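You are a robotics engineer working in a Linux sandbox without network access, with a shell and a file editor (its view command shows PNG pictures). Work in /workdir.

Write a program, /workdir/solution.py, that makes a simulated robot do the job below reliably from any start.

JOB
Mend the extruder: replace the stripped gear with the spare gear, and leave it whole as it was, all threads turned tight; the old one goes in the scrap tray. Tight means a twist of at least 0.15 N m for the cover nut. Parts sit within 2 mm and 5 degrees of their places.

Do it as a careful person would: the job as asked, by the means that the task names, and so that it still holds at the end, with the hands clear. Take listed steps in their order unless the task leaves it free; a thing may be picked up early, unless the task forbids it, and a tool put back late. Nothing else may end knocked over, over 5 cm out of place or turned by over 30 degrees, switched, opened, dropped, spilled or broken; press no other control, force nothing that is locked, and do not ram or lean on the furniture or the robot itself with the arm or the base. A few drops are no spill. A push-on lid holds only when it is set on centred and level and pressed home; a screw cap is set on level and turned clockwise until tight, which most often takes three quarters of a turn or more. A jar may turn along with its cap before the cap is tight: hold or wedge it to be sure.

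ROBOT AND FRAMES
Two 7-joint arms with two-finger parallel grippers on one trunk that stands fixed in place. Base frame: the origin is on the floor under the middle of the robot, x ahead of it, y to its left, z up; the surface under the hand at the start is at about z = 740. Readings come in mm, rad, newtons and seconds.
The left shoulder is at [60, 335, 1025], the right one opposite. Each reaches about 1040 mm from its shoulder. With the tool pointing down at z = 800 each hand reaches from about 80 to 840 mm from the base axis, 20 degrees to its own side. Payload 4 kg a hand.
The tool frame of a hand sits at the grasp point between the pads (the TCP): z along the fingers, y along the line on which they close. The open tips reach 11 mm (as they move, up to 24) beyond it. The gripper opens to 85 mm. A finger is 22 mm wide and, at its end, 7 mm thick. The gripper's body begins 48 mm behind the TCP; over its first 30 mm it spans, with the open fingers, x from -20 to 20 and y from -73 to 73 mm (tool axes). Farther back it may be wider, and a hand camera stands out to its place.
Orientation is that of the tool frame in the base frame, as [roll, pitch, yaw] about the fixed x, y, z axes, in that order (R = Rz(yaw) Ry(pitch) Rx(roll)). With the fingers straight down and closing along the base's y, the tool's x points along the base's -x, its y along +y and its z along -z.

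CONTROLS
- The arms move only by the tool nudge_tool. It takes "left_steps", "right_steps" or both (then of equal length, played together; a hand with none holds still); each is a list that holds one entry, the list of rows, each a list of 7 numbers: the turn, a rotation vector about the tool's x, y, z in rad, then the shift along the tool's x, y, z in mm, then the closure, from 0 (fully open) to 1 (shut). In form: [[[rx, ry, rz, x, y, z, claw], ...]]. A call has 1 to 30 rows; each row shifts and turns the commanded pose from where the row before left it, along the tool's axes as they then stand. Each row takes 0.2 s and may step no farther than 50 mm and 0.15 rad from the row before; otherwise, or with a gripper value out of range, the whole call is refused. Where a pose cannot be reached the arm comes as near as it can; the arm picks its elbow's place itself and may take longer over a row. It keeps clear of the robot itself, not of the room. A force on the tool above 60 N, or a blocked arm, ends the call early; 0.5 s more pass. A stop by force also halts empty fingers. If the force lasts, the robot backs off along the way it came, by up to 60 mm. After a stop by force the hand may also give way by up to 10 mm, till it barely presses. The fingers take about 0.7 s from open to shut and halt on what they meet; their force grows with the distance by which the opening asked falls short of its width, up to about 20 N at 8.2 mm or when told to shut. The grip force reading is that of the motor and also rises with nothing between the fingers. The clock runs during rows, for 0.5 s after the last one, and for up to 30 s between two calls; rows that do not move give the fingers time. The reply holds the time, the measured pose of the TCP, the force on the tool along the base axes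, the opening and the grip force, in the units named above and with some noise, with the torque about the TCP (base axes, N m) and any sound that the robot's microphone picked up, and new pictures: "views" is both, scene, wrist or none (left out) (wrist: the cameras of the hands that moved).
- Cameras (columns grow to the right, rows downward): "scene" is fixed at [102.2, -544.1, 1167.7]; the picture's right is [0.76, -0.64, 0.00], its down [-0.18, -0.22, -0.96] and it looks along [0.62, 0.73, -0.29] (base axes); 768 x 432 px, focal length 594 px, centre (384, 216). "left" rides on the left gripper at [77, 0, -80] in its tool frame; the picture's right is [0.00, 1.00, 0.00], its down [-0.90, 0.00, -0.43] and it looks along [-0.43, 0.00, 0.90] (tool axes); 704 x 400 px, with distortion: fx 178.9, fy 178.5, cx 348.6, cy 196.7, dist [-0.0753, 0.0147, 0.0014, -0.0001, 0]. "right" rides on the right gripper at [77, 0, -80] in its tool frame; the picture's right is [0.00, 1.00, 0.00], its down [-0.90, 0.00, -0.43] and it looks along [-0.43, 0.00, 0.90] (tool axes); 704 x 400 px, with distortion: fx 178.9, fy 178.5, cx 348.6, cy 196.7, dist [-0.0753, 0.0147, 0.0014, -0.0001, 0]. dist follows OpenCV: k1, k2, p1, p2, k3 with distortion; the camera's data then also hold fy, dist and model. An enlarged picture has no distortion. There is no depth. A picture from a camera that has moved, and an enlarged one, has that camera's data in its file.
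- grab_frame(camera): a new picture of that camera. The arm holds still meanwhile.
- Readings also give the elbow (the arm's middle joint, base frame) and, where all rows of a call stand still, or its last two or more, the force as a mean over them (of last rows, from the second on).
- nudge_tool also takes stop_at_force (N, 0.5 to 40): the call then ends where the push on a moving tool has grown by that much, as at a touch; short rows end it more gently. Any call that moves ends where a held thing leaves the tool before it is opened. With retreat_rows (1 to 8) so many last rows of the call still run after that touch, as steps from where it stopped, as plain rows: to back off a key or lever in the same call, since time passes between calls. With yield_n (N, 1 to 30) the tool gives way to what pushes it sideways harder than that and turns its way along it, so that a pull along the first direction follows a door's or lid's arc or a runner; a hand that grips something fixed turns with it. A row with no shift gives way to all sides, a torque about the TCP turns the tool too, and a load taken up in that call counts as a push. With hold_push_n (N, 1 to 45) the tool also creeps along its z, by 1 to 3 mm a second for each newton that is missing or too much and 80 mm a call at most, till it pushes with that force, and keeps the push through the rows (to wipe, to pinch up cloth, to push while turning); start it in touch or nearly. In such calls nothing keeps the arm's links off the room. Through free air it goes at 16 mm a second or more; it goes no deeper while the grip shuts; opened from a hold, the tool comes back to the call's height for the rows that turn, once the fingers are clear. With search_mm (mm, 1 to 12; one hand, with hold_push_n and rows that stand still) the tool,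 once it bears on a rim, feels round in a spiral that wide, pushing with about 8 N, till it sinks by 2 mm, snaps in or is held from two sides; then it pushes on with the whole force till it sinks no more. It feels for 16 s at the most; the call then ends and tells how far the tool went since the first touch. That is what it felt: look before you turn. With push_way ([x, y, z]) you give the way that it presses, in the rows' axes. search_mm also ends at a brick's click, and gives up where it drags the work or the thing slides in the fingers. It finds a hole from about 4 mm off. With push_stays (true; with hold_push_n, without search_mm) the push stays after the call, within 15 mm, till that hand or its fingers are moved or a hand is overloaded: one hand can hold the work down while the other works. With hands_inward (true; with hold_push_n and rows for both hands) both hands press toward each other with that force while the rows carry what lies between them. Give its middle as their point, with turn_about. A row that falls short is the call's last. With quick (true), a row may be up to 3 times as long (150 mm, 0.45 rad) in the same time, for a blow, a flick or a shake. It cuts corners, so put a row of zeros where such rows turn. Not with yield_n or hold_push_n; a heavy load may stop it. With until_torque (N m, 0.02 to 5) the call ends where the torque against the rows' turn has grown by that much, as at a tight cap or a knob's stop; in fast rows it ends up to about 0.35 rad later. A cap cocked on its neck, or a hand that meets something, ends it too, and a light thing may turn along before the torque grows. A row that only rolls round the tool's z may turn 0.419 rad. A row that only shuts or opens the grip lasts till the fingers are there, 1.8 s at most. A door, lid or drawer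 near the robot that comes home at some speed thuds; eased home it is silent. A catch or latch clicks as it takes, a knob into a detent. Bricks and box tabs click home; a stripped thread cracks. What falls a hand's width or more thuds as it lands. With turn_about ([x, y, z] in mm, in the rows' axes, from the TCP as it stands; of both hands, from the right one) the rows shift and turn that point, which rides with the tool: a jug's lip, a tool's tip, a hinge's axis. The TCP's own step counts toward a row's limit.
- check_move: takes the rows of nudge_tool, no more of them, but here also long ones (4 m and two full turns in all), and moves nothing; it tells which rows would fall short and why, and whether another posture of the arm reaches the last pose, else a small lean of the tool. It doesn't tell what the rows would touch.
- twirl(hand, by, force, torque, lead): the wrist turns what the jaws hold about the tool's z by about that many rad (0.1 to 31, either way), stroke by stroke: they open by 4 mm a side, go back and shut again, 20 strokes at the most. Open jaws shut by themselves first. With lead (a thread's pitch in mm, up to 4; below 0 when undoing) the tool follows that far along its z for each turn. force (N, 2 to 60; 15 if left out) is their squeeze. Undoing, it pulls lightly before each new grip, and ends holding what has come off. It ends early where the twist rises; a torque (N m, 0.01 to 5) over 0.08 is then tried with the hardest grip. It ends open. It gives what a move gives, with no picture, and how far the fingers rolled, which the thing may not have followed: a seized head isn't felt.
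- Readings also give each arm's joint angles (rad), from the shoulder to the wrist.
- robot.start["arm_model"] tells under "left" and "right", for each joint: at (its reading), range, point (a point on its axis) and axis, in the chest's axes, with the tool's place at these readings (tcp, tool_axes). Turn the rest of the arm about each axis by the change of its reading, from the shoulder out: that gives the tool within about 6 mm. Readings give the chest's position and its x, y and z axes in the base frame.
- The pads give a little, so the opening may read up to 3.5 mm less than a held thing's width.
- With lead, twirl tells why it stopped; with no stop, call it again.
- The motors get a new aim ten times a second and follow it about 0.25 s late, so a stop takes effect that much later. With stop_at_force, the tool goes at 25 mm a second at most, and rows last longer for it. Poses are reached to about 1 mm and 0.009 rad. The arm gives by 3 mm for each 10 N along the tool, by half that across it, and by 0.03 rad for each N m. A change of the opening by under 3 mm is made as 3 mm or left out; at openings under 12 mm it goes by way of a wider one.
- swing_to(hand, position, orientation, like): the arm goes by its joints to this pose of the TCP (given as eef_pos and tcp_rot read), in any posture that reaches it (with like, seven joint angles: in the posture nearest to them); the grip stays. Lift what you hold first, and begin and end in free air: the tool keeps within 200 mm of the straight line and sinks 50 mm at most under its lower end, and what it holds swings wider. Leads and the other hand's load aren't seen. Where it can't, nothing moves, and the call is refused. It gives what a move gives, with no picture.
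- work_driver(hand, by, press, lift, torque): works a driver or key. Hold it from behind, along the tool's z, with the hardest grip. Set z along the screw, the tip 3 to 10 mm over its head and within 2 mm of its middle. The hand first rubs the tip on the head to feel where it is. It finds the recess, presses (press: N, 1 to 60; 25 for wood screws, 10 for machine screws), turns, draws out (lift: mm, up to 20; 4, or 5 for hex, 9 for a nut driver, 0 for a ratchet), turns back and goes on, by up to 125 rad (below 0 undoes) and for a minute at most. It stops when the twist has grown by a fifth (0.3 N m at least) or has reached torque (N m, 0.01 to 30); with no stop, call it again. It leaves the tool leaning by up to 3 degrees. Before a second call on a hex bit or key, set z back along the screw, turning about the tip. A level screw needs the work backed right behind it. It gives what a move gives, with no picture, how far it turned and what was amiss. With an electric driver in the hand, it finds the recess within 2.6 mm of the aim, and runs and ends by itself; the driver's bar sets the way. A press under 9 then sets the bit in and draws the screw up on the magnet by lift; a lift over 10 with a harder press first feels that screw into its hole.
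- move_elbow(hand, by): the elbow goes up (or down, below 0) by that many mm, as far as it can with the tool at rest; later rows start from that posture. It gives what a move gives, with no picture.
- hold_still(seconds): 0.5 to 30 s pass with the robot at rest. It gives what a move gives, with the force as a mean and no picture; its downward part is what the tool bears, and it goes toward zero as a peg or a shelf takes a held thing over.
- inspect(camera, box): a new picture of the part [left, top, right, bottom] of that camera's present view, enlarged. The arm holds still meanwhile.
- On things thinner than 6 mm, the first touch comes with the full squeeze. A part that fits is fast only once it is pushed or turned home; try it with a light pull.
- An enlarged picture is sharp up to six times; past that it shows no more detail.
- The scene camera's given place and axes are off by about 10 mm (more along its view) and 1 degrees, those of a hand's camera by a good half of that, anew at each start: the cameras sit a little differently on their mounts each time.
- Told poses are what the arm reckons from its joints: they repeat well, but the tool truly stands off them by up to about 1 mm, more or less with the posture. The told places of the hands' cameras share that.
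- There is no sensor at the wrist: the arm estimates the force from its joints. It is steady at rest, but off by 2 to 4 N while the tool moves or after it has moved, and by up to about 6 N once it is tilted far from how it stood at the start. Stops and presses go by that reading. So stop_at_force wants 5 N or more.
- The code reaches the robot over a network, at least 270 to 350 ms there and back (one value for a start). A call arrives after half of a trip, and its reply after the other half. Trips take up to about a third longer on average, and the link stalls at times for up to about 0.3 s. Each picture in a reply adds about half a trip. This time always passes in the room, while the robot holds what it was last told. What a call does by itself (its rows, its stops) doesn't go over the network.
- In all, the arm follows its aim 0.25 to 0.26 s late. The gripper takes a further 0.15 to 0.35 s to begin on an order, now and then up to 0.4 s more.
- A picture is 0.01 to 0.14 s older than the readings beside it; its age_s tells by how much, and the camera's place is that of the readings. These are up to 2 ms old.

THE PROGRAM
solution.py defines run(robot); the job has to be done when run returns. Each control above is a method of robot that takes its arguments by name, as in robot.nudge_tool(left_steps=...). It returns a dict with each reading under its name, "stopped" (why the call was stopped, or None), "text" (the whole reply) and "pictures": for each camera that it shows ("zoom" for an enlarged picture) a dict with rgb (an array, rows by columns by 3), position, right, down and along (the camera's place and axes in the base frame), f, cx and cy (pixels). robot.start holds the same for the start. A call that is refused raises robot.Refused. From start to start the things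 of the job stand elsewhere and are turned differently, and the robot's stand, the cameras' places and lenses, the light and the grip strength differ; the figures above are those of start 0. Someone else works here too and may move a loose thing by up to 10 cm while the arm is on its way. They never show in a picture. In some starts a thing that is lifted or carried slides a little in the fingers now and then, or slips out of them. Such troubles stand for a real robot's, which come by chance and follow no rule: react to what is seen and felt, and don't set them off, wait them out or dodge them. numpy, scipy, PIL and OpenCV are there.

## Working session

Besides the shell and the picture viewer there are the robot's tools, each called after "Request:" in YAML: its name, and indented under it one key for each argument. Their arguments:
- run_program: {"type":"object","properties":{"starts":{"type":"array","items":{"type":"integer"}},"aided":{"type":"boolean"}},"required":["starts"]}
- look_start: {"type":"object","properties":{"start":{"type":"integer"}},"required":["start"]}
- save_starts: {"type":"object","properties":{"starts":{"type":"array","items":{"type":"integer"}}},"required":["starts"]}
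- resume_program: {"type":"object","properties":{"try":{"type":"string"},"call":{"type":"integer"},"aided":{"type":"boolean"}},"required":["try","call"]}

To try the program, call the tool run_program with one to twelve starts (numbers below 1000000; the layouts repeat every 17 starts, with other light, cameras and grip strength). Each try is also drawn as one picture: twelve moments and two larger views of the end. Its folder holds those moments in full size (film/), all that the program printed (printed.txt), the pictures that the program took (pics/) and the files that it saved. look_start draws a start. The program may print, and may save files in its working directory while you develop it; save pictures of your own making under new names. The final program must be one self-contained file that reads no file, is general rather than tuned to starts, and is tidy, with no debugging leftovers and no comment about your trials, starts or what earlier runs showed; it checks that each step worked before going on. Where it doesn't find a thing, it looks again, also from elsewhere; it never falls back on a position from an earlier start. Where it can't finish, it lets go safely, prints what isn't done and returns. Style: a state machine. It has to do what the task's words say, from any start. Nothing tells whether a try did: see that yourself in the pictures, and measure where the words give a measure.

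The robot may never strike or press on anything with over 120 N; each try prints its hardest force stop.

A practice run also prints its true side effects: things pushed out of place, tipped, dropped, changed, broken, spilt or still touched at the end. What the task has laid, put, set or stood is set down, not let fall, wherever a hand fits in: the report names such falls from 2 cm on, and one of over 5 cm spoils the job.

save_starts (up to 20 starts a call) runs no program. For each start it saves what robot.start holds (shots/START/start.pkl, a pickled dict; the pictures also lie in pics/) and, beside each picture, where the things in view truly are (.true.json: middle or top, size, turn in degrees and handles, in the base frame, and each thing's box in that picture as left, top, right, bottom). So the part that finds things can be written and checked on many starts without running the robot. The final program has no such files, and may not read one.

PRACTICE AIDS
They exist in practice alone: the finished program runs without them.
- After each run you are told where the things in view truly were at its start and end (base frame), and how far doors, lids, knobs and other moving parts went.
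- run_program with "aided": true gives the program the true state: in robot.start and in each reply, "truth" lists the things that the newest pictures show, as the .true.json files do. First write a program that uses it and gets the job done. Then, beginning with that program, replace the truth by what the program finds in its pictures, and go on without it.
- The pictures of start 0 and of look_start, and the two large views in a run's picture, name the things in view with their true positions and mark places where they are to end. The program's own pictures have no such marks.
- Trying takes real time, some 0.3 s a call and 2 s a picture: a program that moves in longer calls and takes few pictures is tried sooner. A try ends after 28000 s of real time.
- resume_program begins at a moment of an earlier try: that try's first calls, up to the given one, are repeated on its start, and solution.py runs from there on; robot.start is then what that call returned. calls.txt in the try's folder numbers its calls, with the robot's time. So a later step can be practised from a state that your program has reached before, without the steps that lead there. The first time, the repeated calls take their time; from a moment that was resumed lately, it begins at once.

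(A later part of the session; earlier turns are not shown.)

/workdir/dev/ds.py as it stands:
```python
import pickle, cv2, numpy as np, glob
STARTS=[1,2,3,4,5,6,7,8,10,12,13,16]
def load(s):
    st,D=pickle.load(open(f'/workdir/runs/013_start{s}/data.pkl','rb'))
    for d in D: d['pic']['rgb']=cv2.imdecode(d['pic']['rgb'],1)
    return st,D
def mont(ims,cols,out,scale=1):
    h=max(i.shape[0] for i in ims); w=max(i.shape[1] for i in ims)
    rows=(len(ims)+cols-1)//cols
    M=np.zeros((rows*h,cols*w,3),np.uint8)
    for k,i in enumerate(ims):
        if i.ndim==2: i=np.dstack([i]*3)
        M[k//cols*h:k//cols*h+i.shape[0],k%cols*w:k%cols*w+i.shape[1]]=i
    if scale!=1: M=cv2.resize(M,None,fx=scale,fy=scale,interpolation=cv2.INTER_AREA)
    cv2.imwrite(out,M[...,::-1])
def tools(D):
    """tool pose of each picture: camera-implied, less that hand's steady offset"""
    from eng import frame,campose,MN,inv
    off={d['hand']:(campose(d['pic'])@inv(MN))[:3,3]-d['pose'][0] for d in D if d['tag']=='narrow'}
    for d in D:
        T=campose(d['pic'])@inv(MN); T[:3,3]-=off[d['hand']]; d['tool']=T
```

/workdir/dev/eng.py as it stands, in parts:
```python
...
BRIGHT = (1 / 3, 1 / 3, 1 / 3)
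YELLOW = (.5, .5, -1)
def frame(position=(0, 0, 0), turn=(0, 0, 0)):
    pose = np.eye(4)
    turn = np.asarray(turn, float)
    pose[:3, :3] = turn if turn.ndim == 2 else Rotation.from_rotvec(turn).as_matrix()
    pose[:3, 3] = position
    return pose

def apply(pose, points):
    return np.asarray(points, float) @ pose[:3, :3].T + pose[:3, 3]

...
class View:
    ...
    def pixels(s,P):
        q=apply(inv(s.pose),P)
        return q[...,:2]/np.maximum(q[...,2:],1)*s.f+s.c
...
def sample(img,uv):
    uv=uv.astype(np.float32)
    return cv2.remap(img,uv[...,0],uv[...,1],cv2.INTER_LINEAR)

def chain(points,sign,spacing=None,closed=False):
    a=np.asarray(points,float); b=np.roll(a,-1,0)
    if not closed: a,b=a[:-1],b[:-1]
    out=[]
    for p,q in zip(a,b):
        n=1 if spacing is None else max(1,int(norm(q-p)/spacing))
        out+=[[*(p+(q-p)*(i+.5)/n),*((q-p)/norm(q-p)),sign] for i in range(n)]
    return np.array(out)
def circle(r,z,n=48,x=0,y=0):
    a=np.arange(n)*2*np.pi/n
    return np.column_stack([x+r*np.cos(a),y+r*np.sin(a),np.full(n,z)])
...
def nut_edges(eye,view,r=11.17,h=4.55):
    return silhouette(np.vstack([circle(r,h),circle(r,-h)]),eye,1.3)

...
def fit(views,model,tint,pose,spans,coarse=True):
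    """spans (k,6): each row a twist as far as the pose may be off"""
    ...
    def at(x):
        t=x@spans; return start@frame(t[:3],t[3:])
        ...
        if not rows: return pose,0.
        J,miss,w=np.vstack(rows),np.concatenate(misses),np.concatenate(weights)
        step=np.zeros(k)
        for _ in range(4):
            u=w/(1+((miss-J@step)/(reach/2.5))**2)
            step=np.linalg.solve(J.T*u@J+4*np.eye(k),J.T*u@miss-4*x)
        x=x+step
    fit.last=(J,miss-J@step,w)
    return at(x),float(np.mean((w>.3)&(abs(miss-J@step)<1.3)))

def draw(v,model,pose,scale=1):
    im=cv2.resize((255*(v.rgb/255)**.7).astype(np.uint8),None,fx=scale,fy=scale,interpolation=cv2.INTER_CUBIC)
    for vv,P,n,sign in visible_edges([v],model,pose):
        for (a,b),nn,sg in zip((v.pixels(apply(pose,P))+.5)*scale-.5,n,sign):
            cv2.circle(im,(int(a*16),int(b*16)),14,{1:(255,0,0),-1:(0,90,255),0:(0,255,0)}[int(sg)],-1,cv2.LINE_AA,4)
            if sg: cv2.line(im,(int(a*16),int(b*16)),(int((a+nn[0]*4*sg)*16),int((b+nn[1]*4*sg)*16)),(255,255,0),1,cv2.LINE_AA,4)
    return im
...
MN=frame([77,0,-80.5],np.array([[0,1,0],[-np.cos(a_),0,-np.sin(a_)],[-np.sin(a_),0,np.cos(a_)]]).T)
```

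```bash
cd /workdir/dev; cat >> eng.py <<'E'
def pad_model(eye,view):
    tip=10.2 if view.width>60 else 23.15; y=view.width/2; base=tip-37.5
    lines=[((11,y+1.6,base+1),(11,y+1.6,tip-6),-1,1.5),((11,y+6.6,base+1),(11,y+6.6,tip-15),1,1.5),
           ((11,y+2.1,base),(11,y+6.1,base),1,.7),((10.1,y+.5,tip-2.05),(10.1,y+6.1,tip-2.05),0,.7),
           ((5,y,tip),(-5,y,tip),-1,1.5),((-11,y,tip-6),(-11,y,base+8),-1,1.5)]
    return np.vstack([chain(np.array([a,b])*[1,s,1],sign*s,sp) for a,b,sign,sp in lines for s in(1,-1)])
def calibrate(views):
    look=-MN[:3,3]/norm(MN[:3,3])
    spans=[[*(look*30),0,0,0],[*(np.cross(look,Y)*20),0,0,0],[0,12,0,0,0,0],*np.hstack([np.zeros((3,3)),np.eye(3)*.03])]
    pose,q=fit(views,pad_model,BRIGHT,np.eye(4),spans)
    return inv(pose)@MN,q
def pair_model(eye,view):
    out=[]
    for y in(-45,45):
        E=nut_edges(eye-[0,y,0],view); E[:,1]+=y; out.append(E)
    return np.vstack(out)
E
cat > d.py <<'E'
from ds import *
from eng import *
import time
np.set_printoptions(precision=2,suppress=True,linewidth=190)
M2=pickle.load(open('mounts2.pkl','rb')); out={}
for s in STARTS:
    st,D=load(s); tools(D)
    c=np.mean([t['centre'] for t in st['truth'] if 'cover nut' in t['name'] and 'centre' in t],0)+[0,0,2.5]
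    for h in('left','right'):
        t=time.time()
        M,q=calibrate([View(d['pic'],MN,None,d['width']) for d in D if d['hand']==h and d['tag'] in('open','narrow')])
        out[s,h]=M
        V=[View(d['pic'],d['tool']@M,d['tool'],d['width']) for d in D if d['tag'].startswith('view') and d['hand']==h]
        print(s,h,'q %.2f'%q,(M-MN)[:3,3],'%.1fs'%(time.time()-t))
        if V:
            R=[fit([v],pair_model,YELLOW,frame(c),np.diag([8,8,8,0,0,.05])[[0,1,2,5]]) for v in V]
            print('     ',*[(p[:3,3]-c).round(1) for p,q in R],np.array([p[1,0]*45 for p,q in R]),np.array([q for p,q in R]))
pickle.dump(out,open('mounts3.pkl','wb'))
E
python d.py
```

```text
1 left q 0.92 [ 1.88  2.46 -5.54] 0.3s
1 right q 0.99 [ 2.54 -1.61 -5.16] 0.2s
      [-0.1 -0.2  0.4] [-0.2 -0.6  0.2] [-0.1 -0.1  0.4] [-0.2 -0.3  0.5] [-0.2 -0.2  0.5] [-0.2 -0.2  0.3] [0.07 0.09 0.02 0.04 0.07 0.07] [0.96 0.95 0.97 0.98 0.94 1.  ]
2 left q 0.93 [ 0.73 -0.23  8.59] 0.2s
2 right q 0.95 [ 8.38 -6.12 -3.94] 0.2s
      [-0.1 -0.4  0.1] [ 0.1 -0.5 -0.1] [ 0.1 -0.4 -0.2] [ 0.2 -0.5  0.2] [ 0.1 -0.3  0.3] [-0.6  0.1  0.5] [0.08 0.11 0.09 0.11 0.07 0.07] [0.96 0.94 0.94 0.94 0.87 1.  ]
3 left q 0.97 [-4.2  -1.4   1.65] 0.2s
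3 right q 1.00 [-1.03  0.66 -0.21] 0.2s
      [-0.2 -0.7 -0. ] [-0.4 -0.4 -0.2] [-0.5 -0.3 -0.3] [ 0.  -0.   0.3] [-0.3 -0.6 -0.2] [ 0.6 -2.9  0. ] [-0.06 -0.04 -0.09 -0.04 -0.08 -0.02] [0.91 0.95 0.97 0.97 0.93 0.94]
4 left q 0.96 [0.25 0.12 8.31] 0.2s
4 right q 0.92 [-7.49  5.07 10.67] 0.2s
      [0.9 0.  1.4] [ 0.  -0.   1.1] [-0.4 -0.2  1.3] [-1.2  0.8  0.4] [-0.7  0.5  1.5] [0.2 0.2 1.7] [-0.    0.23 -0.05  0.11  0.24 -0.07] [0.88 0.89 0.95 0.93 0.94 0.99]
5 left q 0.93 [-1.27  4.98 -2.26] 0.2s
5 right q 0.99 [-5.78 -3.01  1.14] 0.2s
      [-0.6 -0.4  1.4] [-0.6 -0.3  1.5] [-0.2 -0.4  1.4] [-0.2 -0.1  1.3] [-0.3 -0.5  1.5] [-0.2 -1.   1.2] [-0.07 -0.04 -0.06 -0.07 -0.05 -0.11] [0.92 0.88 0.9  0.97 0.98 1.  ]
6 left q 0.99 [-2.5  -0.58  0.23] 0.2s
6 right q 0.99 [-1.22 -3.53  8.29] 0.2s
      [-0.2 -0.6  0.7] [-0.1 -0.9  0.6] [-0.3 -1.1  0.6] [-0.3 -0.9  0.3] [-0.4 -0.6  0.6] [-0.5 -0.5  1. ] [0.11 0.15 0.05 0.07 0.18 0.24] [0.93 0.86 0.9  0.97 0.9  0.92]
7 left q 0.90 [-12.61   2.65  16.94] 0.2s
      [ 0.4  0.4 -0.8] [ 0.2  0.5 -0.8] [ 0.2  0.5 -0.8] [ 0.2  0.5 -0.8] [-0.1 -0.1  0. ] [ 0.1  0.1 -0.3] [0.13 0.1  0.1  0.1  0.23 0.12] [0.88 0.88 0.88 0.89 0.91 1.  ]
7 right q 0.95 [ 0.6  -3.9  -2.73] 0.2s
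8 left q 0.99 [-0.65 -0.12 -3.47] 0.2s
8 right q 0.99 [  0.07   1.39 -15.21] 0.2s
      [ 0.3 -0.3  0.6] [-0.  -0.4  0.1] [-0.5 -0.6  0.2] [-0.3 -0.2  0.4] [-0.2 -0.5  0.2] [ 0.1 -0.3  0.2] [0.04 0.1  0.1  0.1  0.14 0.  ] [0.94 0.96 0.97 0.99 0.96 1.  ]
10 left q 0.98 [-2.31  3.07  2.67] 0.3s
      [-0.   0.5  0.9] [-0.   0.4  0.9] [0.  0.3 0.6] [-0.2  0.2  0.6] [-0.1  0.6  1. ] [0.6 0.3 1. ] [-0.08 -0.06  0.08  0.08 -0.05 -0.26] [0.93 0.88 0.88 0.94 0.94 1.  ]
10 right q 0.96 [-9.07 -4.92  2.33] 0.2s
12 left q 0.88 [-8.16  1.03  8.89] 0.2s
12 right q 0.94 [-5.28 -1.43 -0.82] 0.2s
      [ 0.5 -0.2  0.1] [ 0.3 -0.3  0.3] [ 0.  -0.2  0.2] [-0.1  0.  -0.1] [ 0.2 -0.2  0.5] [0.3 0.4 1. ] [0.07 0.2  0.09 0.17 0.22 0.14] [0.93 0.93 0.97 0.96 0.97 1.  ]
13 left q 0.98 [0.47 5.62 0.85] 0.2s
13 right q 0.95 [-2.34 -0.99  2.07] 0.2s
      [ 0.7 -0.3  0.2] [ 0.2 -0.6  0.1] [ 0.1 -0.7 -0. ] [ 0.2 -0.4 -0. ] [ 0.1 -0.5  0.4] [ 0.2 -0.7  0.1] [ 0.01  0.06 -0.07 -0.03  0.05  0.12] [0.89 0.93 0.94 0.98 0.9  0.99]
16 left q 0.96 [ 2.11 -2.68 -0.59] 0.2s
16 right q 0.94 [ 3.14 -3.95 -6.1 ] 0.2s
      [-0.2  1.1  0.7] [-0.1  1.2  0.4] [-0.2  1.2  0.4] [0.1 1.3 0.6] [0.1 1.5 0.6] [-0.4  1.2  0.6] [ 0.07  0.09  0.09  0.12  0.1  -0.01] [0.96 0.93 0.93 0.97 0.93 1.  ]
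```

```bash
cd /workdir/dev; cat > e.py <<'E'
from ds import *
from eng import *
np.set_printoptions(precision=2,suppress=True,linewidth=190)
for s in STARTS:
    st,D=load(s)
    for h in('left','right'):
        F=[d for d in D if d['hand']==h and d['tag'] in('open','narrow')]; R=[]
        for w in (24.8,25,25.2,25.4,25.6,25.8):
            M,q=calibrate([View(d['pic'],MN,None,d['width'] if d['tag']=='open' else w) for d in F]); J,m,ww=fit.last
            R.append(np.sqrt((ww*m**2).sum()/ww.sum()))
        print(s,h,F[0]['width'],F[1]['width'],np.array(R))
E
python e.py
```

```text
1 left 85.2 25.2 [0.52 0.69 0.4  0.37 0.77 0.63]
1 right 85.2 25.2 [0.64 0.5  0.19 0.43 0.69 0.49]
2 left 85.2 25.9 [0.84 0.81 0.75 0.64 0.84 0.55]
2 right 85.2 25.6 [0.66 0.85 0.56 0.22 0.39 0.91]
3 left 85.2 25.7 [0.81 0.7  0.96 0.78 0.42 0.35]
3 right 85.2 25.2 [0.82 0.32 0.29 0.81 0.81 0.64]
4 left 85.3 25.5 [0.78 0.77 0.83 0.4  0.33 0.72]
4 right 85.3 25.5 [0.84 0.87 0.76 0.91 0.5  0.21]
5 left 85.2 25.2 [0.57 0.74 0.42 0.3  0.61 0.7 ]
5 right 85.2 25.6 [0.73 0.92 0.67 0.25 0.38 0.93]
6 left 85.3 25.2 [0.94 0.55 0.31 0.45 0.77 0.86]
6 right 85.3 25.2 [0.58 0.64 0.42 0.26 0.7  0.94]
7 left 85.0 25.5 [0.85 0.74 0.74 0.97 0.56 0.38]
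7 right 85.0 25.5 [0.83 1.05 0.71 0.39 0.44 0.75]
8 left 85.1 25.9 [0.57 0.96 0.94 0.98 0.67 0.36]
8 right 85.1 25.5 [0.63 0.45 0.67 0.35 0.32 0.69]
10 left 85.1 25.9 [1.04 0.91 1.02 1.   0.72 0.29]
10 right 85.1 25.3 [0.59 0.92 0.52 0.27 0.56 0.85]
12 left 85.1 25.5 [0.8  0.62 0.82 0.72 0.36 0.31]
12 right 85.1 25.5 [0.75 1.08 0.76 0.42 0.35 0.67]
13 left 85.3 25.6 [0.84 0.97 0.88 0.48 0.37 0.69]
13 right 85.3 25.6 [0.9  0.77 0.82 0.52 0.68 0.37]
16 left 85.3 25.2 [0.61 0.71 0.43 0.5  0.84 0.74]
16 right 85.3 25.2 [0.71 0.34 0.3  0.66 0.71 0.82]
```

```bash
cd /workdir/dev; python - <<'E'
import re
s=open('eng.py').read()
s=s.replace("return at(x),float(np.mean((w>.3)&(abs(miss-J@step)<1.3)))","return at(x),float(np.mean((w>.3)/(1+((miss-J@step)/1.5)**2)))")
s=s.replace("""    return inv(pose)@MN,q
""","""    for v in views[::-1]:
        tries=[]
        for v.width in v.width+np.linspace(-.5,.5,11):
            tries.append((*fit(views,pad_model,BRIGHT,pose,spans,False),v.width))
        pose,q,v.width=max(tries,key=lambda t:t[1])
    return inv(pose)@MN,q
""")
open('eng.py','w').write(s)
E
python d.py | grep -B1 '^    ' | grep -v '^--'
cat >> ds.py <<'E'
def rectify(v,c,half,res,z=None):
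    from eng import sample
    g=np.arange(-half,half,res); yy,xx=np.meshgrid(g,g)
    P=np.dstack([c[0]+xx,c[1]+yy,np.full_like(xx,c[2])])
    return sample(v.rgb,v.pixels(P))
E
cat > e.py <<'E'
from ds import *
from eng import *
M=pickle.load(open('mounts3.pkl','rb')); ims=[]
for s in (2,10,13):
    st,D=load(s); tools(D)
    d=[d for d in D if d['tag']=='spare'][0]; t=[t for t in d['truth'] if t['name']=='spare gear' and 'centre' in t][0]; print(t)
    v=View(d['pic'],d['tool']@M[s,d['hand']],d['tool'],d['width'])
    im=rectify(v,[*t['centre'][:2],756],30,.1).astype(np.uint8)
    for r in (20,24,7,3): cv2.circle(im,(300,300),r*10,(255,0,0),1)
    ims.append(im)
for s in (2,10,13):
    st,D=load(s); tools(D)
    d=[d for d in D if d['tag']=='view0'][0]; t=[t for t in d['truth'] if t['name']=='extruder cover' and 'centre' in t][0]
    v=View(d['pic'],d['tool']@M[s,d['hand']],d['tool'],d['width'])
    im=rectify(v,[*t['centre'][:2],830],60,.2).astype(np.uint8)
    cv2.rectangle(im,(300-280,300-80),(300+280,300+80),(255,0,0),1); cv2.circle(im,(250,300),30,(255,0,0),1)
    ims.append(im)
mont(ims,3,'m.png')
E
python e.py
```

```text
1 right q 0.97 [ 2.53 -1.61 -5.17] 0.6s
      [-0.1 -0.2  0.4] [-0.2 -0.6  0.1] [-0.1 -0.1  0.4] [-0.2 -0.3  0.5] [-0.2 -0.2  0.5] [-0.2 -0.2  0.3] [0.07 0.09 0.02 0.04 0.07 0.07] [0.86 0.88 0.86 0.88 0.85 0.92]
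2 right q 0.93 [ 8.28 -6.07 -3.68] 0.6s
      [ 0.1 -0.4 -0.1] [ 0.2 -0.6 -0.2] [ 0.  -0.6 -0.3] [-0.1 -0.5 -0. ] [ 0.1 -0.4  0.2] [-0.4  0.1  0.5] [0.09 0.12 0.08 0.12 0.08 0.09] [0.86 0.87 0.84 0.88 0.82 0.9 ]
3 right q 0.97 [-0.96  0.64 -0.15] 0.6s
      [-0.1 -0.7  0. ] [-0.4 -0.4 -0.2] [-0.5 -0.4 -0.2] [-0.  -0.   0.3] [-0.3 -0.6 -0.1] [ 0.7 -2.9  0.1] [-0.05 -0.02 -0.1  -0.04 -0.05 -0.01] [0.84 0.87 0.87 0.87 0.86 0.87]
4 right q 0.97 [-8.06  5.21  9.38] 0.6s
      [-0.   0.   1.9] [-0.3  0.6  1. ] [-0.3  0.5  1.1] [-0.3  0.9  0.9] [-0.4  0.7  1. ] [-0.6  0.1  1.2] [-0.05  0.03  0.05  0.08 -0.01 -0.14] [0.82 0.85 0.88 0.85 0.82 0.9 ]
5 right q 0.97 [-5.54 -2.99  1.23] 0.5s
      [-0.4 -0.4  1.5] [-0.6 -0.4  1.7] [-0.2 -0.5  1.6] [-0.3 -0.1  1.4] [-0.4 -0.5  1.8] [-0.2 -1.1  1.4] [-0.07 -0.01 -0.11 -0.07 -0.01 -0.11] [0.84 0.84 0.85 0.86 0.88 0.9 ]
6 right q 0.97 [-1.28 -3.52  8.24] 0.5s
      [-0.3 -0.7  0.7] [-0.1 -0.9  0.5] [-0.3 -1.1  0.5] [-0.3 -0.9  0.3] [-0.4 -0.6  0.5] [-0.6 -0.6  0.9] [0.11 0.14 0.05 0.07 0.17 0.24] [0.84 0.83 0.83 0.86 0.83 0.84]
7 left q 0.96 [-12.9    2.67  15.59] 0.6s
      [-0.5  0.4 -0.1] [-0.7  0.3 -0.1] [-0.7  0.3 -0.1] [-0.7  0.4 -0.1] [-0.3  0.2 -0.2] [-0.9  0.2 -0.6] [0.1  0.12 0.11 0.12 0.26 0.05] [0.81 0.84 0.83 0.83 0.85 0.91]
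8 right q 0.96 [ -0.05   1.4  -15.2 ] 0.6s
      [ 0.3 -0.3  0.5] [-0.  -0.4  0. ] [-0.5 -0.6  0. ] [-0.3 -0.1  0.4] [-0.2 -0.6  0.1] [ 0.1 -0.3  0.1] [0.04 0.09 0.11 0.1  0.13 0.  ] [0.87 0.88 0.89 0.89 0.87 0.92]
10 left q 0.97 [-2.21  3.06  2.67] 0.6s
      [-0.1  0.5  1. ] [-0.   0.4  1. ] [0.  0.3 0.7] [-0.2  0.2  0.7] [-0.1  0.6  1.1] [0.6 0.3 1. ] [-0.08 -0.07  0.09  0.08 -0.06 -0.25] [0.84 0.83 0.82 0.84 0.85 0.9 ]
12 right q 0.92 [-5.28 -1.43 -0.82] 0.6s
      [ 0.5 -0.2  0.1] [ 0.3 -0.3  0.3] [ 0.  -0.2  0.2] [-0.1  0.  -0.1] [ 0.2 -0.2  0.5] [0.3 0.4 1. ] [0.07 0.2  0.09 0.17 0.22 0.14] [0.84 0.85 0.87 0.86 0.88 0.9 ]
13 right q 0.94 [-2.09 -0.92  1.81] 0.5s
      [ 0.4 -0.4  0.5] [ 0.1 -0.4  0.4] [ 0.2 -0.5  0.2] [ 0.4 -0.3  0.2] [ 0.  -0.2  0.7] [-0.1 -0.8  0.3] [-0.    0.05 -0.09 -0.04  0.02  0.12] [0.84 0.86 0.85 0.89 0.84 0.9 ]
16 right q 0.92 [ 3.08 -3.98 -6.01] 0.6s
      [-0.1  1.1  0.6] [-0.   1.2  0.3] [-0.2  1.1  0.3] [0.  1.2 0.5] [0.1 1.4 0.6] [-0.3  1.2  0.6] [ 0.07  0.09  0.09  0.12  0.11 -0.01] [0.86 0.86 0.85 0.88 0.87 0.92]
{'name': 'spare gear', 'centre': [706.0, -243.0, 759.0], 'size': [48.0, 47.0, 38.0], 'yaw': 172.0, 'tilt': 0, 'foot_top_z': [740.0, 778.0]}
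{'name': 'spare gear', 'centre': [524.0, 112.0, 759.0], 'size': [48.0, 47.0, 38.0], 'yaw': 4.0, 'tilt': 0, 'foot_top_z': [740.0, 778.0]}
{'name': 'spare gear', 'centre': [492.0, -105.0, 759.0], 'size': [48.0, 47.0, 38.0], 'yaw': -142.0, 'tilt': 0, 'foot_top_z': [740.0, 778.0]}
```

View /workdir/dev/m.png

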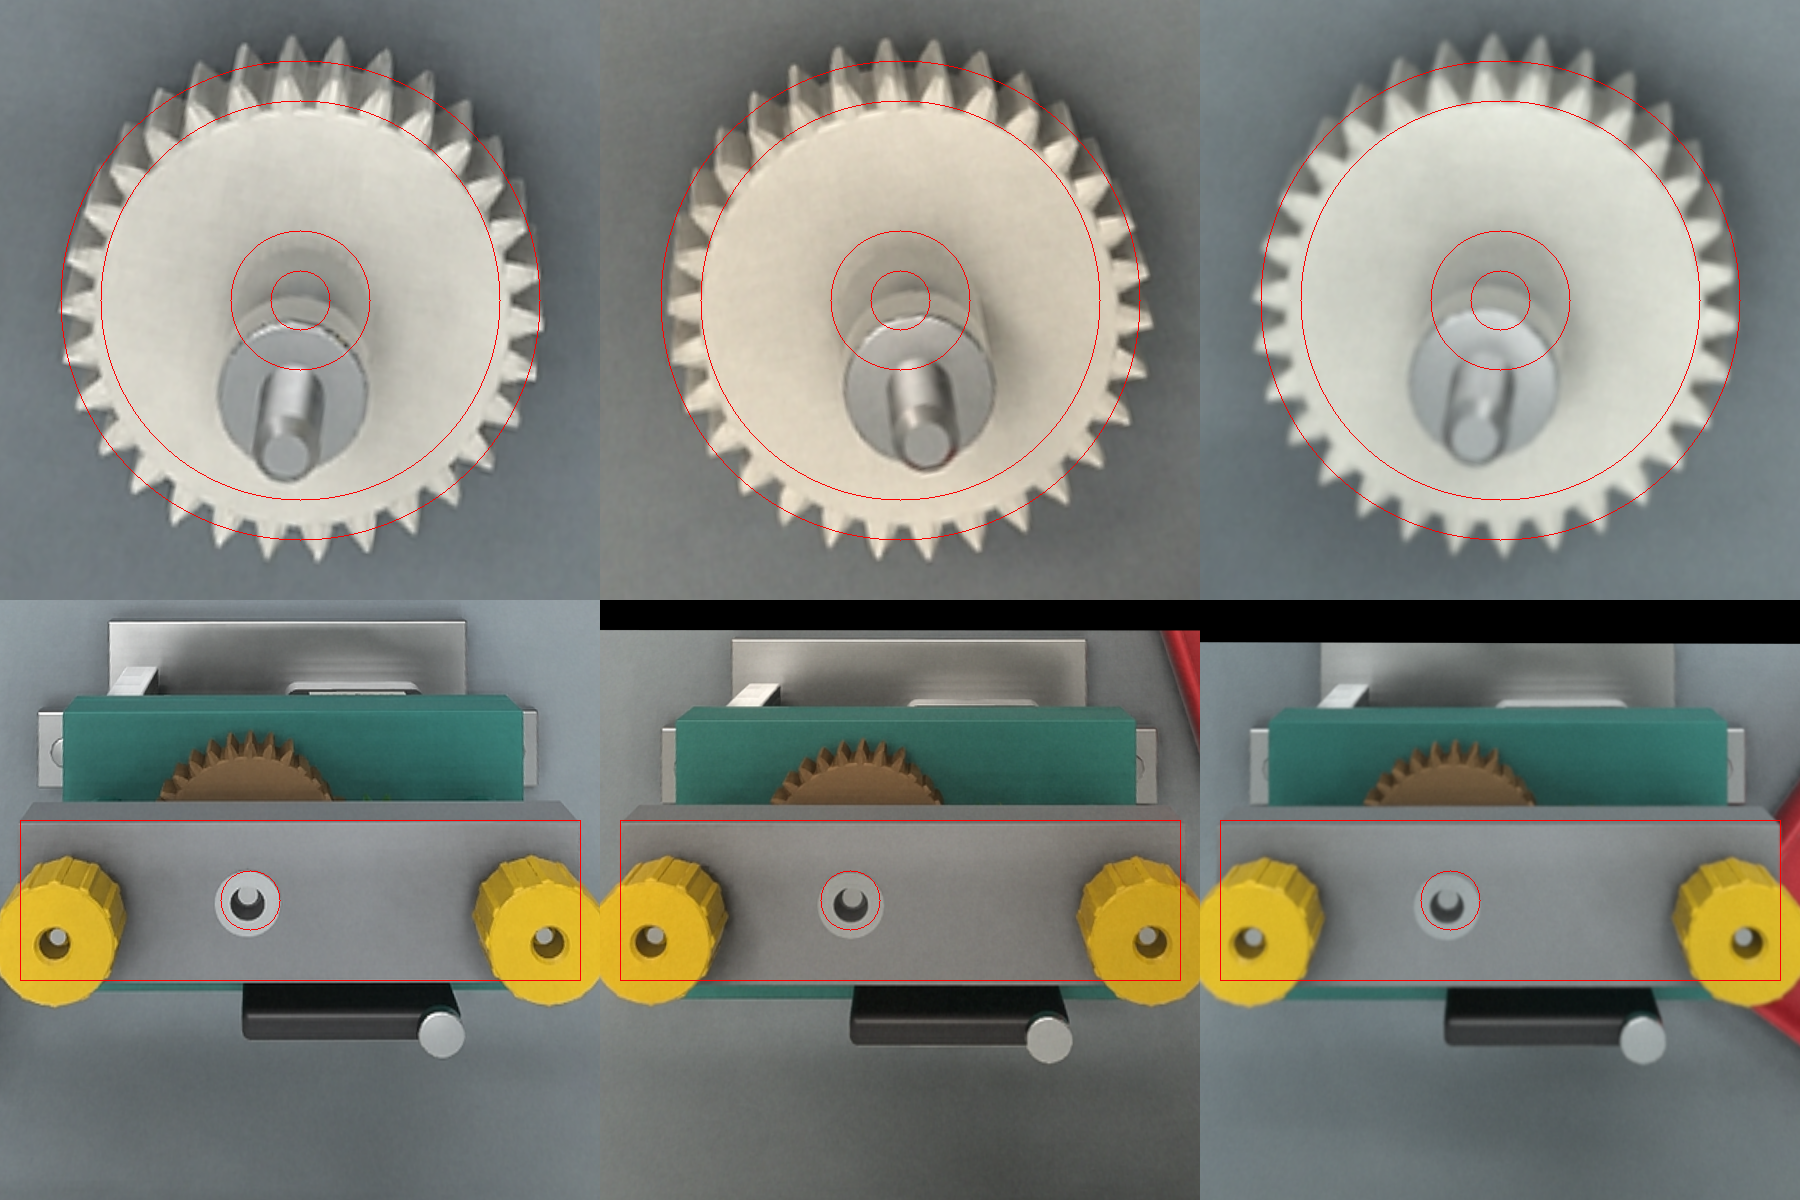

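```bash
cd /workdir/dev; cat > e.py <<'E'
from ds import *
from eng import *
np.set_printoptions(precision=2,suppress=True,linewidth=190)
M=pickle.load(open('mounts3.pkl','rb')); ims=[]
def gear(g):
    r0,w0,r1,w1,zt,zh,rh,zp,rp=g
    out=[]
    for k in range(30):
        R=frame(turn=Z*k*np.pi/15)
        out+=[chain(apply(R,[(r0,-w0,zt),(r1,-w1,zt)]),1,.8),chain(apply(R,[(r1,w1,zt),(r0,w0,zt)]),1,.8)]
        out+=[chain(apply(R@frame(turn=Z*np.pi/30),[(20.5,-.3,zt),(20.5,.3,zt)]),1)]
    out+=[chain(circle(rh,zh,40),0,None,True),chain(circle(rp,zp,16),0,None,True)]
    E=np.vstack(out)
    return lambda eye,v:E
V=[]
for s in STARTS:
    st,D=load(s); tools(D)
    d=[d for d in D if d['tag']=='spare'][0]; t=[t for t in d['truth'] if t['name']=='spare gear' and 'centre' in t][0]
    V.append((View(d['pic'],d['tool']@M[s,d['hand']],d['tool'],d['width']),frame(t['centre'],Z*np.radians(t['yaw']))))
g=np.array([20.9,1.4,23.4,.4,-1,11,7,19,2.1])
sp=np.diag([5,5,5,0,0,.11])[[0,1,2,5]]
P=[fit([v],gear(g),BRIGHT,T,sp)[0] for v,T in V]
def score(g): return np.mean([fit([v],gear(g),BRIGHT,p,sp,False)[1] for (v,T),p in zip(V,P)])
best=score(g)
for st in (.6,.3,.15,.1):
    for i in (1,3,5,6,7,8):
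        for sg in (1,-1):
            while True:
                h=g.copy(); h[i]+=sg*st*(.4 if i<4 else 1); q=score(h)
                if q>best: g,best=h,q
                else: break
    print(g,best)
for v,T in V:
    p,q=fit([v],gear(g),BRIGHT,T,sp); d=inv(T)@p
    print(p[:3,3]-T[:3,3],np.degrees(np.arctan2(d[1,0],d[0,0])).round(1),round(q,2))
    u=v.pixels(p[:3,3]).astype(int)*2
    ims.append(draw(v,gear(g),p,2)[max(0,u[1]-230):u[1]+230,u[0]-230:u[0]+230])
mont(ims,4,'m.png')
E
time python e.py
```

```text
[20.9   1.64 23.4   0.4  -1.   11.6   7.   20.2   2.1 ] 0.8901617557234548
[20.9   1.64 23.4   0.52 -1.   11.9   7.   20.2   2.4 ] 0.8996172746208098
[20.9   1.58 23.4   0.58 -1.   11.75  6.85 20.2   2.25] 0.9072804077457112
[20.9   1.58 23.4   0.58 -1.   11.75  6.85 20.2   2.25] 0.9072804077457112
[-1.71 -0.13  2.07] -0.2 0.94
[-0.97  0.39  1.9 ] -0.1 0.92
[-0.68 -0.58  1.76] -0.2 0.93
[-1.38  0.91  3.12] -0.0 0.92
[-1.8  -0.06  3.26] -0.5 0.94
[-1.1  -0.1   2.18] 0.2 0.9
[-2.32  0.41  1.66] 0.4 0.92
[-1.55  0.03  2.96] 0.2 0.69
[-1.11  0.49  2.42] 0.4 0.93
[0.13 0.43 2.29] 0.4 0.93
[-1.75 -0.1   2.74] 0.3 0.93
[-1.21  1.31  2.44] 0.4 0.94
real	0m7.306s
user	0m7.282s
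sys	0m0.285s
```

View /workdir/dev/m.png

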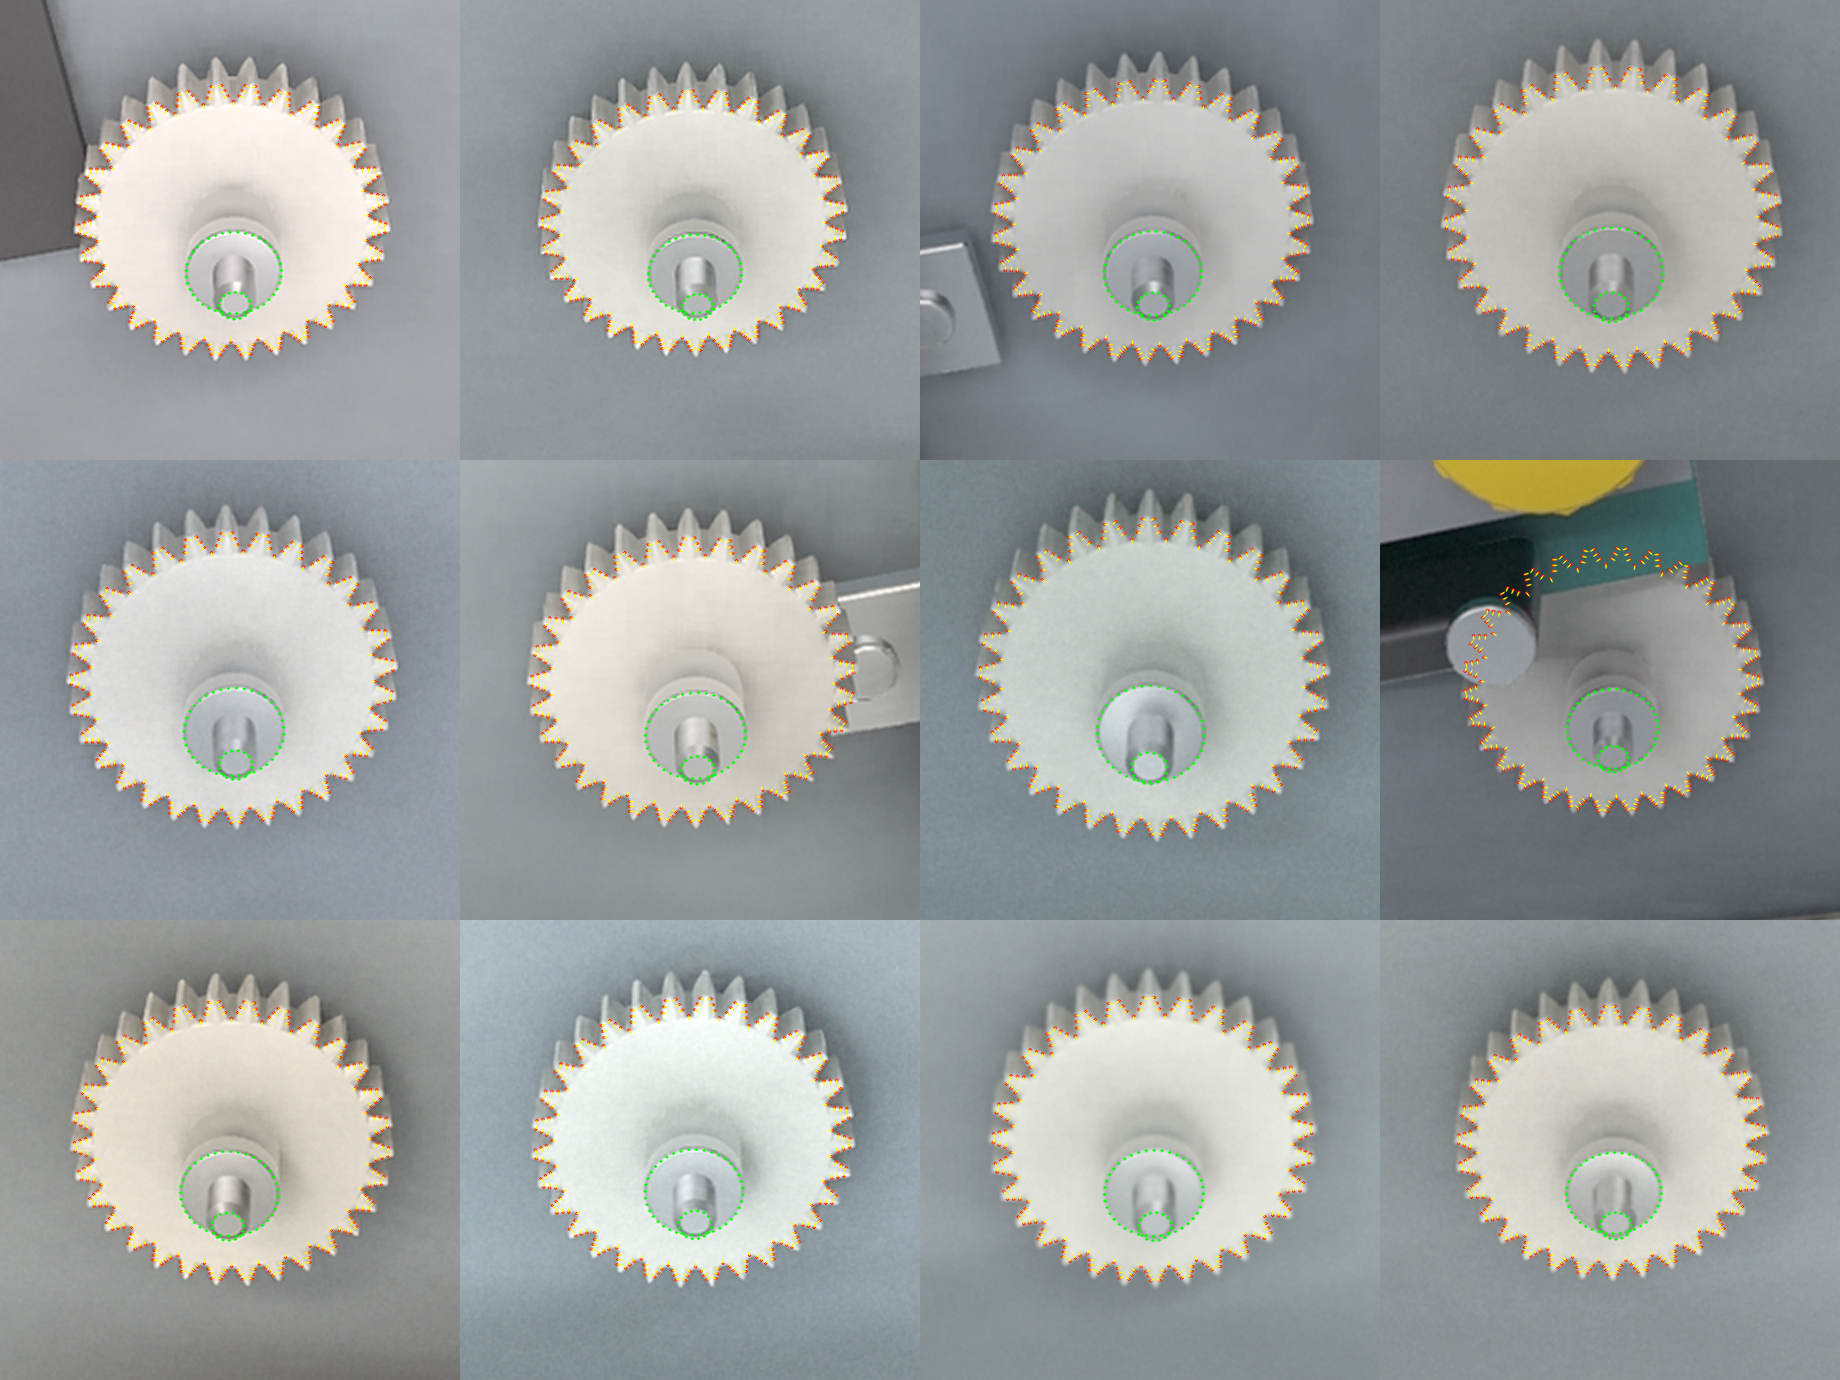

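```bash
cd /workdir; sed -n '181,260p' runs/008_start0/calls.txt | cut -c1-200; echo; cat runs/008_start0/printed.txt | cut -c1-260 | tail -32; echo; cat runs/012_start0/printed.txt | cut -c1-240 | tail -40
```

```text
181 877.3 s grab_frame
182 877.8 s inspect

    truth extruder cover [630.0, 23.0, 825.0] -90.0 0 [820.0, 830.0]
    truth cover nut [500.0, 99.0, 747.0] 78.0 0 [740.0, 754.0]
    truth cover nut [500.0, -99.0, 747.0] -103.0 0 [740.0, 754.0]
 t 622.2 [499.8, -98.6, 764.0] [3.141, 0.002, -3.14] F [-0.9, 0.0, 3.7] T [-0.06, 0.01, -0.01] w 21.8 20.1 j7 2.187 stop None
 t 625.3 [630.2, -20.7, 880.0] [-3.14, 0.0, -3.14] F [0.4, -0.7, -2.1] T [0.01, 0.1, 0.13] w 21.8 19.4 j7 2.414 stop None
    truth cover nut [500.0, 99.0, 747.0] 78.0 0 [740.0, 754.0]
    truth cover nut [631.0, -21.0, 866.0] -103.0 0 [859.0, 873.0]
nut t 630.1 [630.5, -21.6, 856.3] [-3.14, 0.002, -3.14] F [0.8, -1.3, -0.8] T [0.06, 0.21, 0.18] w 21.8 19.4 j7 2.403 stop stopped in row 15 (right hand): the force on the tool changed by as much as was asked; the commanded pose now lies on the row's line, as 
    truth cover nut [500.0, 99.0, 747.0] 78.0 0 [740.0, 754.0]
    truth cover nut [631.0, -22.0, 842.0] -103.0 0 [835.0, 849.0]
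push t 632.9 [630.5, -21.6, 856.3] [-3.14, 0.002, -3.142] F [-3.0, -4.3, 6.1] T [0.08, 0.29, 0.18] w 21.8 19.5 j7 2.403 stop None
   |right joints allow a turn about the tool's z of: [6.109, -0.698]
    truth cover nut [500.0, 99.0, 747.0] 78.0 0 [740.0, 754.0]
    truth cover nut [631.0, -21.0, 842.0] -103.0 0 [835.0, 849.0]
twirl t 698.6 [631.5, -21.5, 854.9] [-3.138, 0.0, -2.267] F [0.2, 0.9, -2.0] T [-0.15, 0.09, 0.1] w 32.3 0.1 j7 -2.546 stop None
   |fingers rolled: 17.977 | strokes: 6
    truth cover nut [500.0, 99.0, 747.0] 78.0 0 [740.0, 754.0]
    truth cover nut [631.0, -22.0, 839.0] -53.0 0 [832.0, 846.0]
twirl t 770.5 [631.3, -21.9, 854.3] [-3.134, 0.002, -2.625] F [0.2, 1.0, -2.4] T [-0.32, 0.12, 0.09] w 32.3 0.0 j7 -2.882 stop None
   |fingers rolled: 16.057 | strokes: 6
    truth cover nut [500.0, 99.0, 747.0] 78.0 0 [740.0, 754.0]
    truth cover nut [631.0, -22.0, 837.0] 107.0 0 [830.0, 844.0]
twirl t 832.5 [630.7, -22.4, 854.2] [-3.138, 0.005, -2.447] F [0.2, 0.2, -0.5] T [0.0, 0.12, 0.0] w 32.3 0.1 j7 -2.712 stop None
   |fingers rolled: 9.25 | strokes: 5
    truth cover nut [500.0, 99.0, 747.0] 78.0 0 [740.0, 754.0]
    truth cover nut [631.0, -22.0, 837.0] -127.0 0 [830.0, 844.0]
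twirl t 876.4 [631.1, -21.7, 854.1] [3.14, -0.007, -0.37] F [0.0, 0.0, -1.2] T [-0.05, 0.08, 0.16] w 32.3 0.1 j7 -0.827 stop the twist at the wrist rose to the torque asked for
   |fingers rolled: 3.875 | strokes: 4 | stopped: the twist at the wrist rose to the torque asked for
    truth cover nut [500.0, 99.0, 747.0] 78.0 0 [740.0, 754.0]
    truth cover nut [631.0, -22.0, 837.0] -136.0 0 [830.0, 844.0]
    truth cover nut [500.0, 99.0, 747.0] 78.0 0 [740.0, 754.0]
    truth cover nut [631.0, -22.0, 837.0] -136.0 0 [830.0, 844.0]

speed 0.05 T 0.05 0.04 yaw [-130.0] 855.0
speed 0.05 T 0.26 0.06 yaw [-131.0] 855.4
speed 0.15 T 0.2 0.05 yaw [-132.0] 854.7
speed 0.15 T 0.07 0.08 yaw [-132.0] 855.3
speed 0.3 T 0.16 0.07 yaw [-135.0] 854.4
speed 0.3 T 0.09 0.01 yaw [-138.0] 855.0
speed 0.41 T 0.15 0.04 yaw [-138.0] 855.5
speed 0.41 T 0.06 0.11 yaw [-138.0] 854.4
loosen [(28, -0.16, [-138.0]), (34, 0.12, [-138.0]), (40, 0.01, [-138.0]), (45, 0.0, [-137.0]), (51, 0.08, [-137.0]), (57, 0.1, [-137.0]), (63, -0.04, [-137.0])]
tighten [(57, 0.26, [-137.0]), (52, 0.21, [-137.0]), (46, 0.26, [-137.0]), (40, 0.25, [-137.0]), (34, 0.03, [-137.0]), (29, 0.2, [-137.0]), (23, 0.25, [-137.0]), (17, 0.15, [-138.0]), (11, 0.09, [-138.0]), (6, 0.13, [-138.0]), (0, 0.22, [-1
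pull 855.0 [2.4, 1.7, -11.1] 22.1 None
   |right joints allow a turn about the tool's z of: [2.618, -4.189]
pull 855.0 [4.9, 3.7, -19.3] 22.1 None
   |right joints allow a turn about the tool's z of: [2.269, -4.189]
pull 855.0 [8.7, 5.1, -20.4] 22.1 None
   |right joints allow a turn about the tool's z of: [2.269, -4.189]
pull 855.1 [12.9, 6.1, -21.4] 22.1 None
   |right joints allow a turn about the tool's z of: [2.269, -4.189]
855.6
855.3
877.9
```

```bash
cd /workdir/dev; cat > e.py <<'E'
from ds import *
from eng import *
np.set_printoptions(precision=1,suppress=True,linewidth=190)
M=pickle.load(open('mounts3.pkl','rb'))[8,'right']
st,D=load(8)
for tag,x0,pts in (('narrow',986,[(1237,704,7),(1211,730,7),(1190,785,7),(1167,868,7),(1193,897,21),(1115,925,19.5),(1017,945,7),(1063,1085,19.5),(1272,930,19.5),(1940,915,13),(1905,960,13)]),('open',0,[(165,700,7),(143,722,7),(87,815,7),(68,840,21),(15,860,19.5),(35,970,19.5),(160,905,19.5),(240,1045,19.5),(330,973,11),(0,862,7)])):
    d=[d for d in D if d['tag']==tag and d['hand']=='right'][0]; p=d['pic']
    for u,v,x in pts:
        r=M[:3,:3]@[((u-x0)/1.4-p['cx'])/p['f'],((v-556)/1.4-p['cy'])/p['f'],1]
        print(tag,d['width'],(u,v),M[:3,3]+r*(x-M[0,3])/r[0])
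import json
for s in range(17):
    T=json.load(open(glob.glob(f'../shots/{s}/pics/*scene.true.json')[0])); T=T if isinstance(T,list) else T.get('things',T)
    g=lambda n:[t for t in T if t['name']==n and 'centre' in t]
    print(s,*[(g(n)[0]['centre'][:2],g(n)[0]['yaw']) if g(n) else None for n in ('extruder cover','spare gear','scrap tray','extruder leaflet')],g('extruder leaflet')[0]['size'] if s==0 else '')
E
python e.py
```

```text
narrow 25.5 (1237, 704) [  7.  -24.4  16.4]
narrow 25.5 (1211, 730) [  7.  -26.2  11.3]
narrow 25.5 (1190, 785) [  7.  -26.3   1.7]
narrow 25.5 (1167, 868) [  7.  -25.8 -10.5]
narrow 25.5 (1193, 897) [ 21.  -17.9 -30.6]
narrow 25.5 (1115, 925) [ 19.5 -23.1 -31.7]
narrow 25.5 (1017, 945) [  7.  -35.7 -20. ]
narrow 25.5 (1063, 1085) [ 19.5 -22.6 -44.9]
narrow 25.5 (1272, 930) [ 19.5 -12.4 -32.1]
narrow 25.5 (1940, 915) [ 13.   36.4 -23.3]
narrow 25.5 (1905, 960) [ 13.   32.3 -28. ]
open 85.1 (165, 700) [  7.  -55.6   3. ]
open 85.1 (143, 722) [  7.  -56.6  -3.2]
open 85.1 (87, 815) [  7.  -54.8 -24.2]
open 85.1 (68, 840) [ 21.  -43.6 -42.1]
open 85.1 (15, 860) [ 19.5 -48.9 -43.4]
open 85.1 (35, 970) [ 19.5 -39.4 -55.7]
open 85.1 (160, 905) [ 19.5 -31.2 -49. ]
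open 85.1 (240, 1045) [ 19.5 -18.9 -62.1]
open 85.1 (330, 973) [ 11.  -15.1 -50.1]
open 85.1 (0, 862) [  7.  -61.6 -32.4]Traceback (most recent call last):
  File "/workdir/dev/e.py", line 15, in <module>
    print(s,*[(g(n)[0]['centre'][:2],g(n)[0]['yaw']) if g(n) else None for n in ('extruder cover','spare gear','scrap tray','extruder leaflet')],g('extruder leaflet')[0]['size'] if s==0 else '')
                                                                                                                                                 ~~~~~~~~~~~~~~~~~~~~~^^^
IndexError: list index out of range
```

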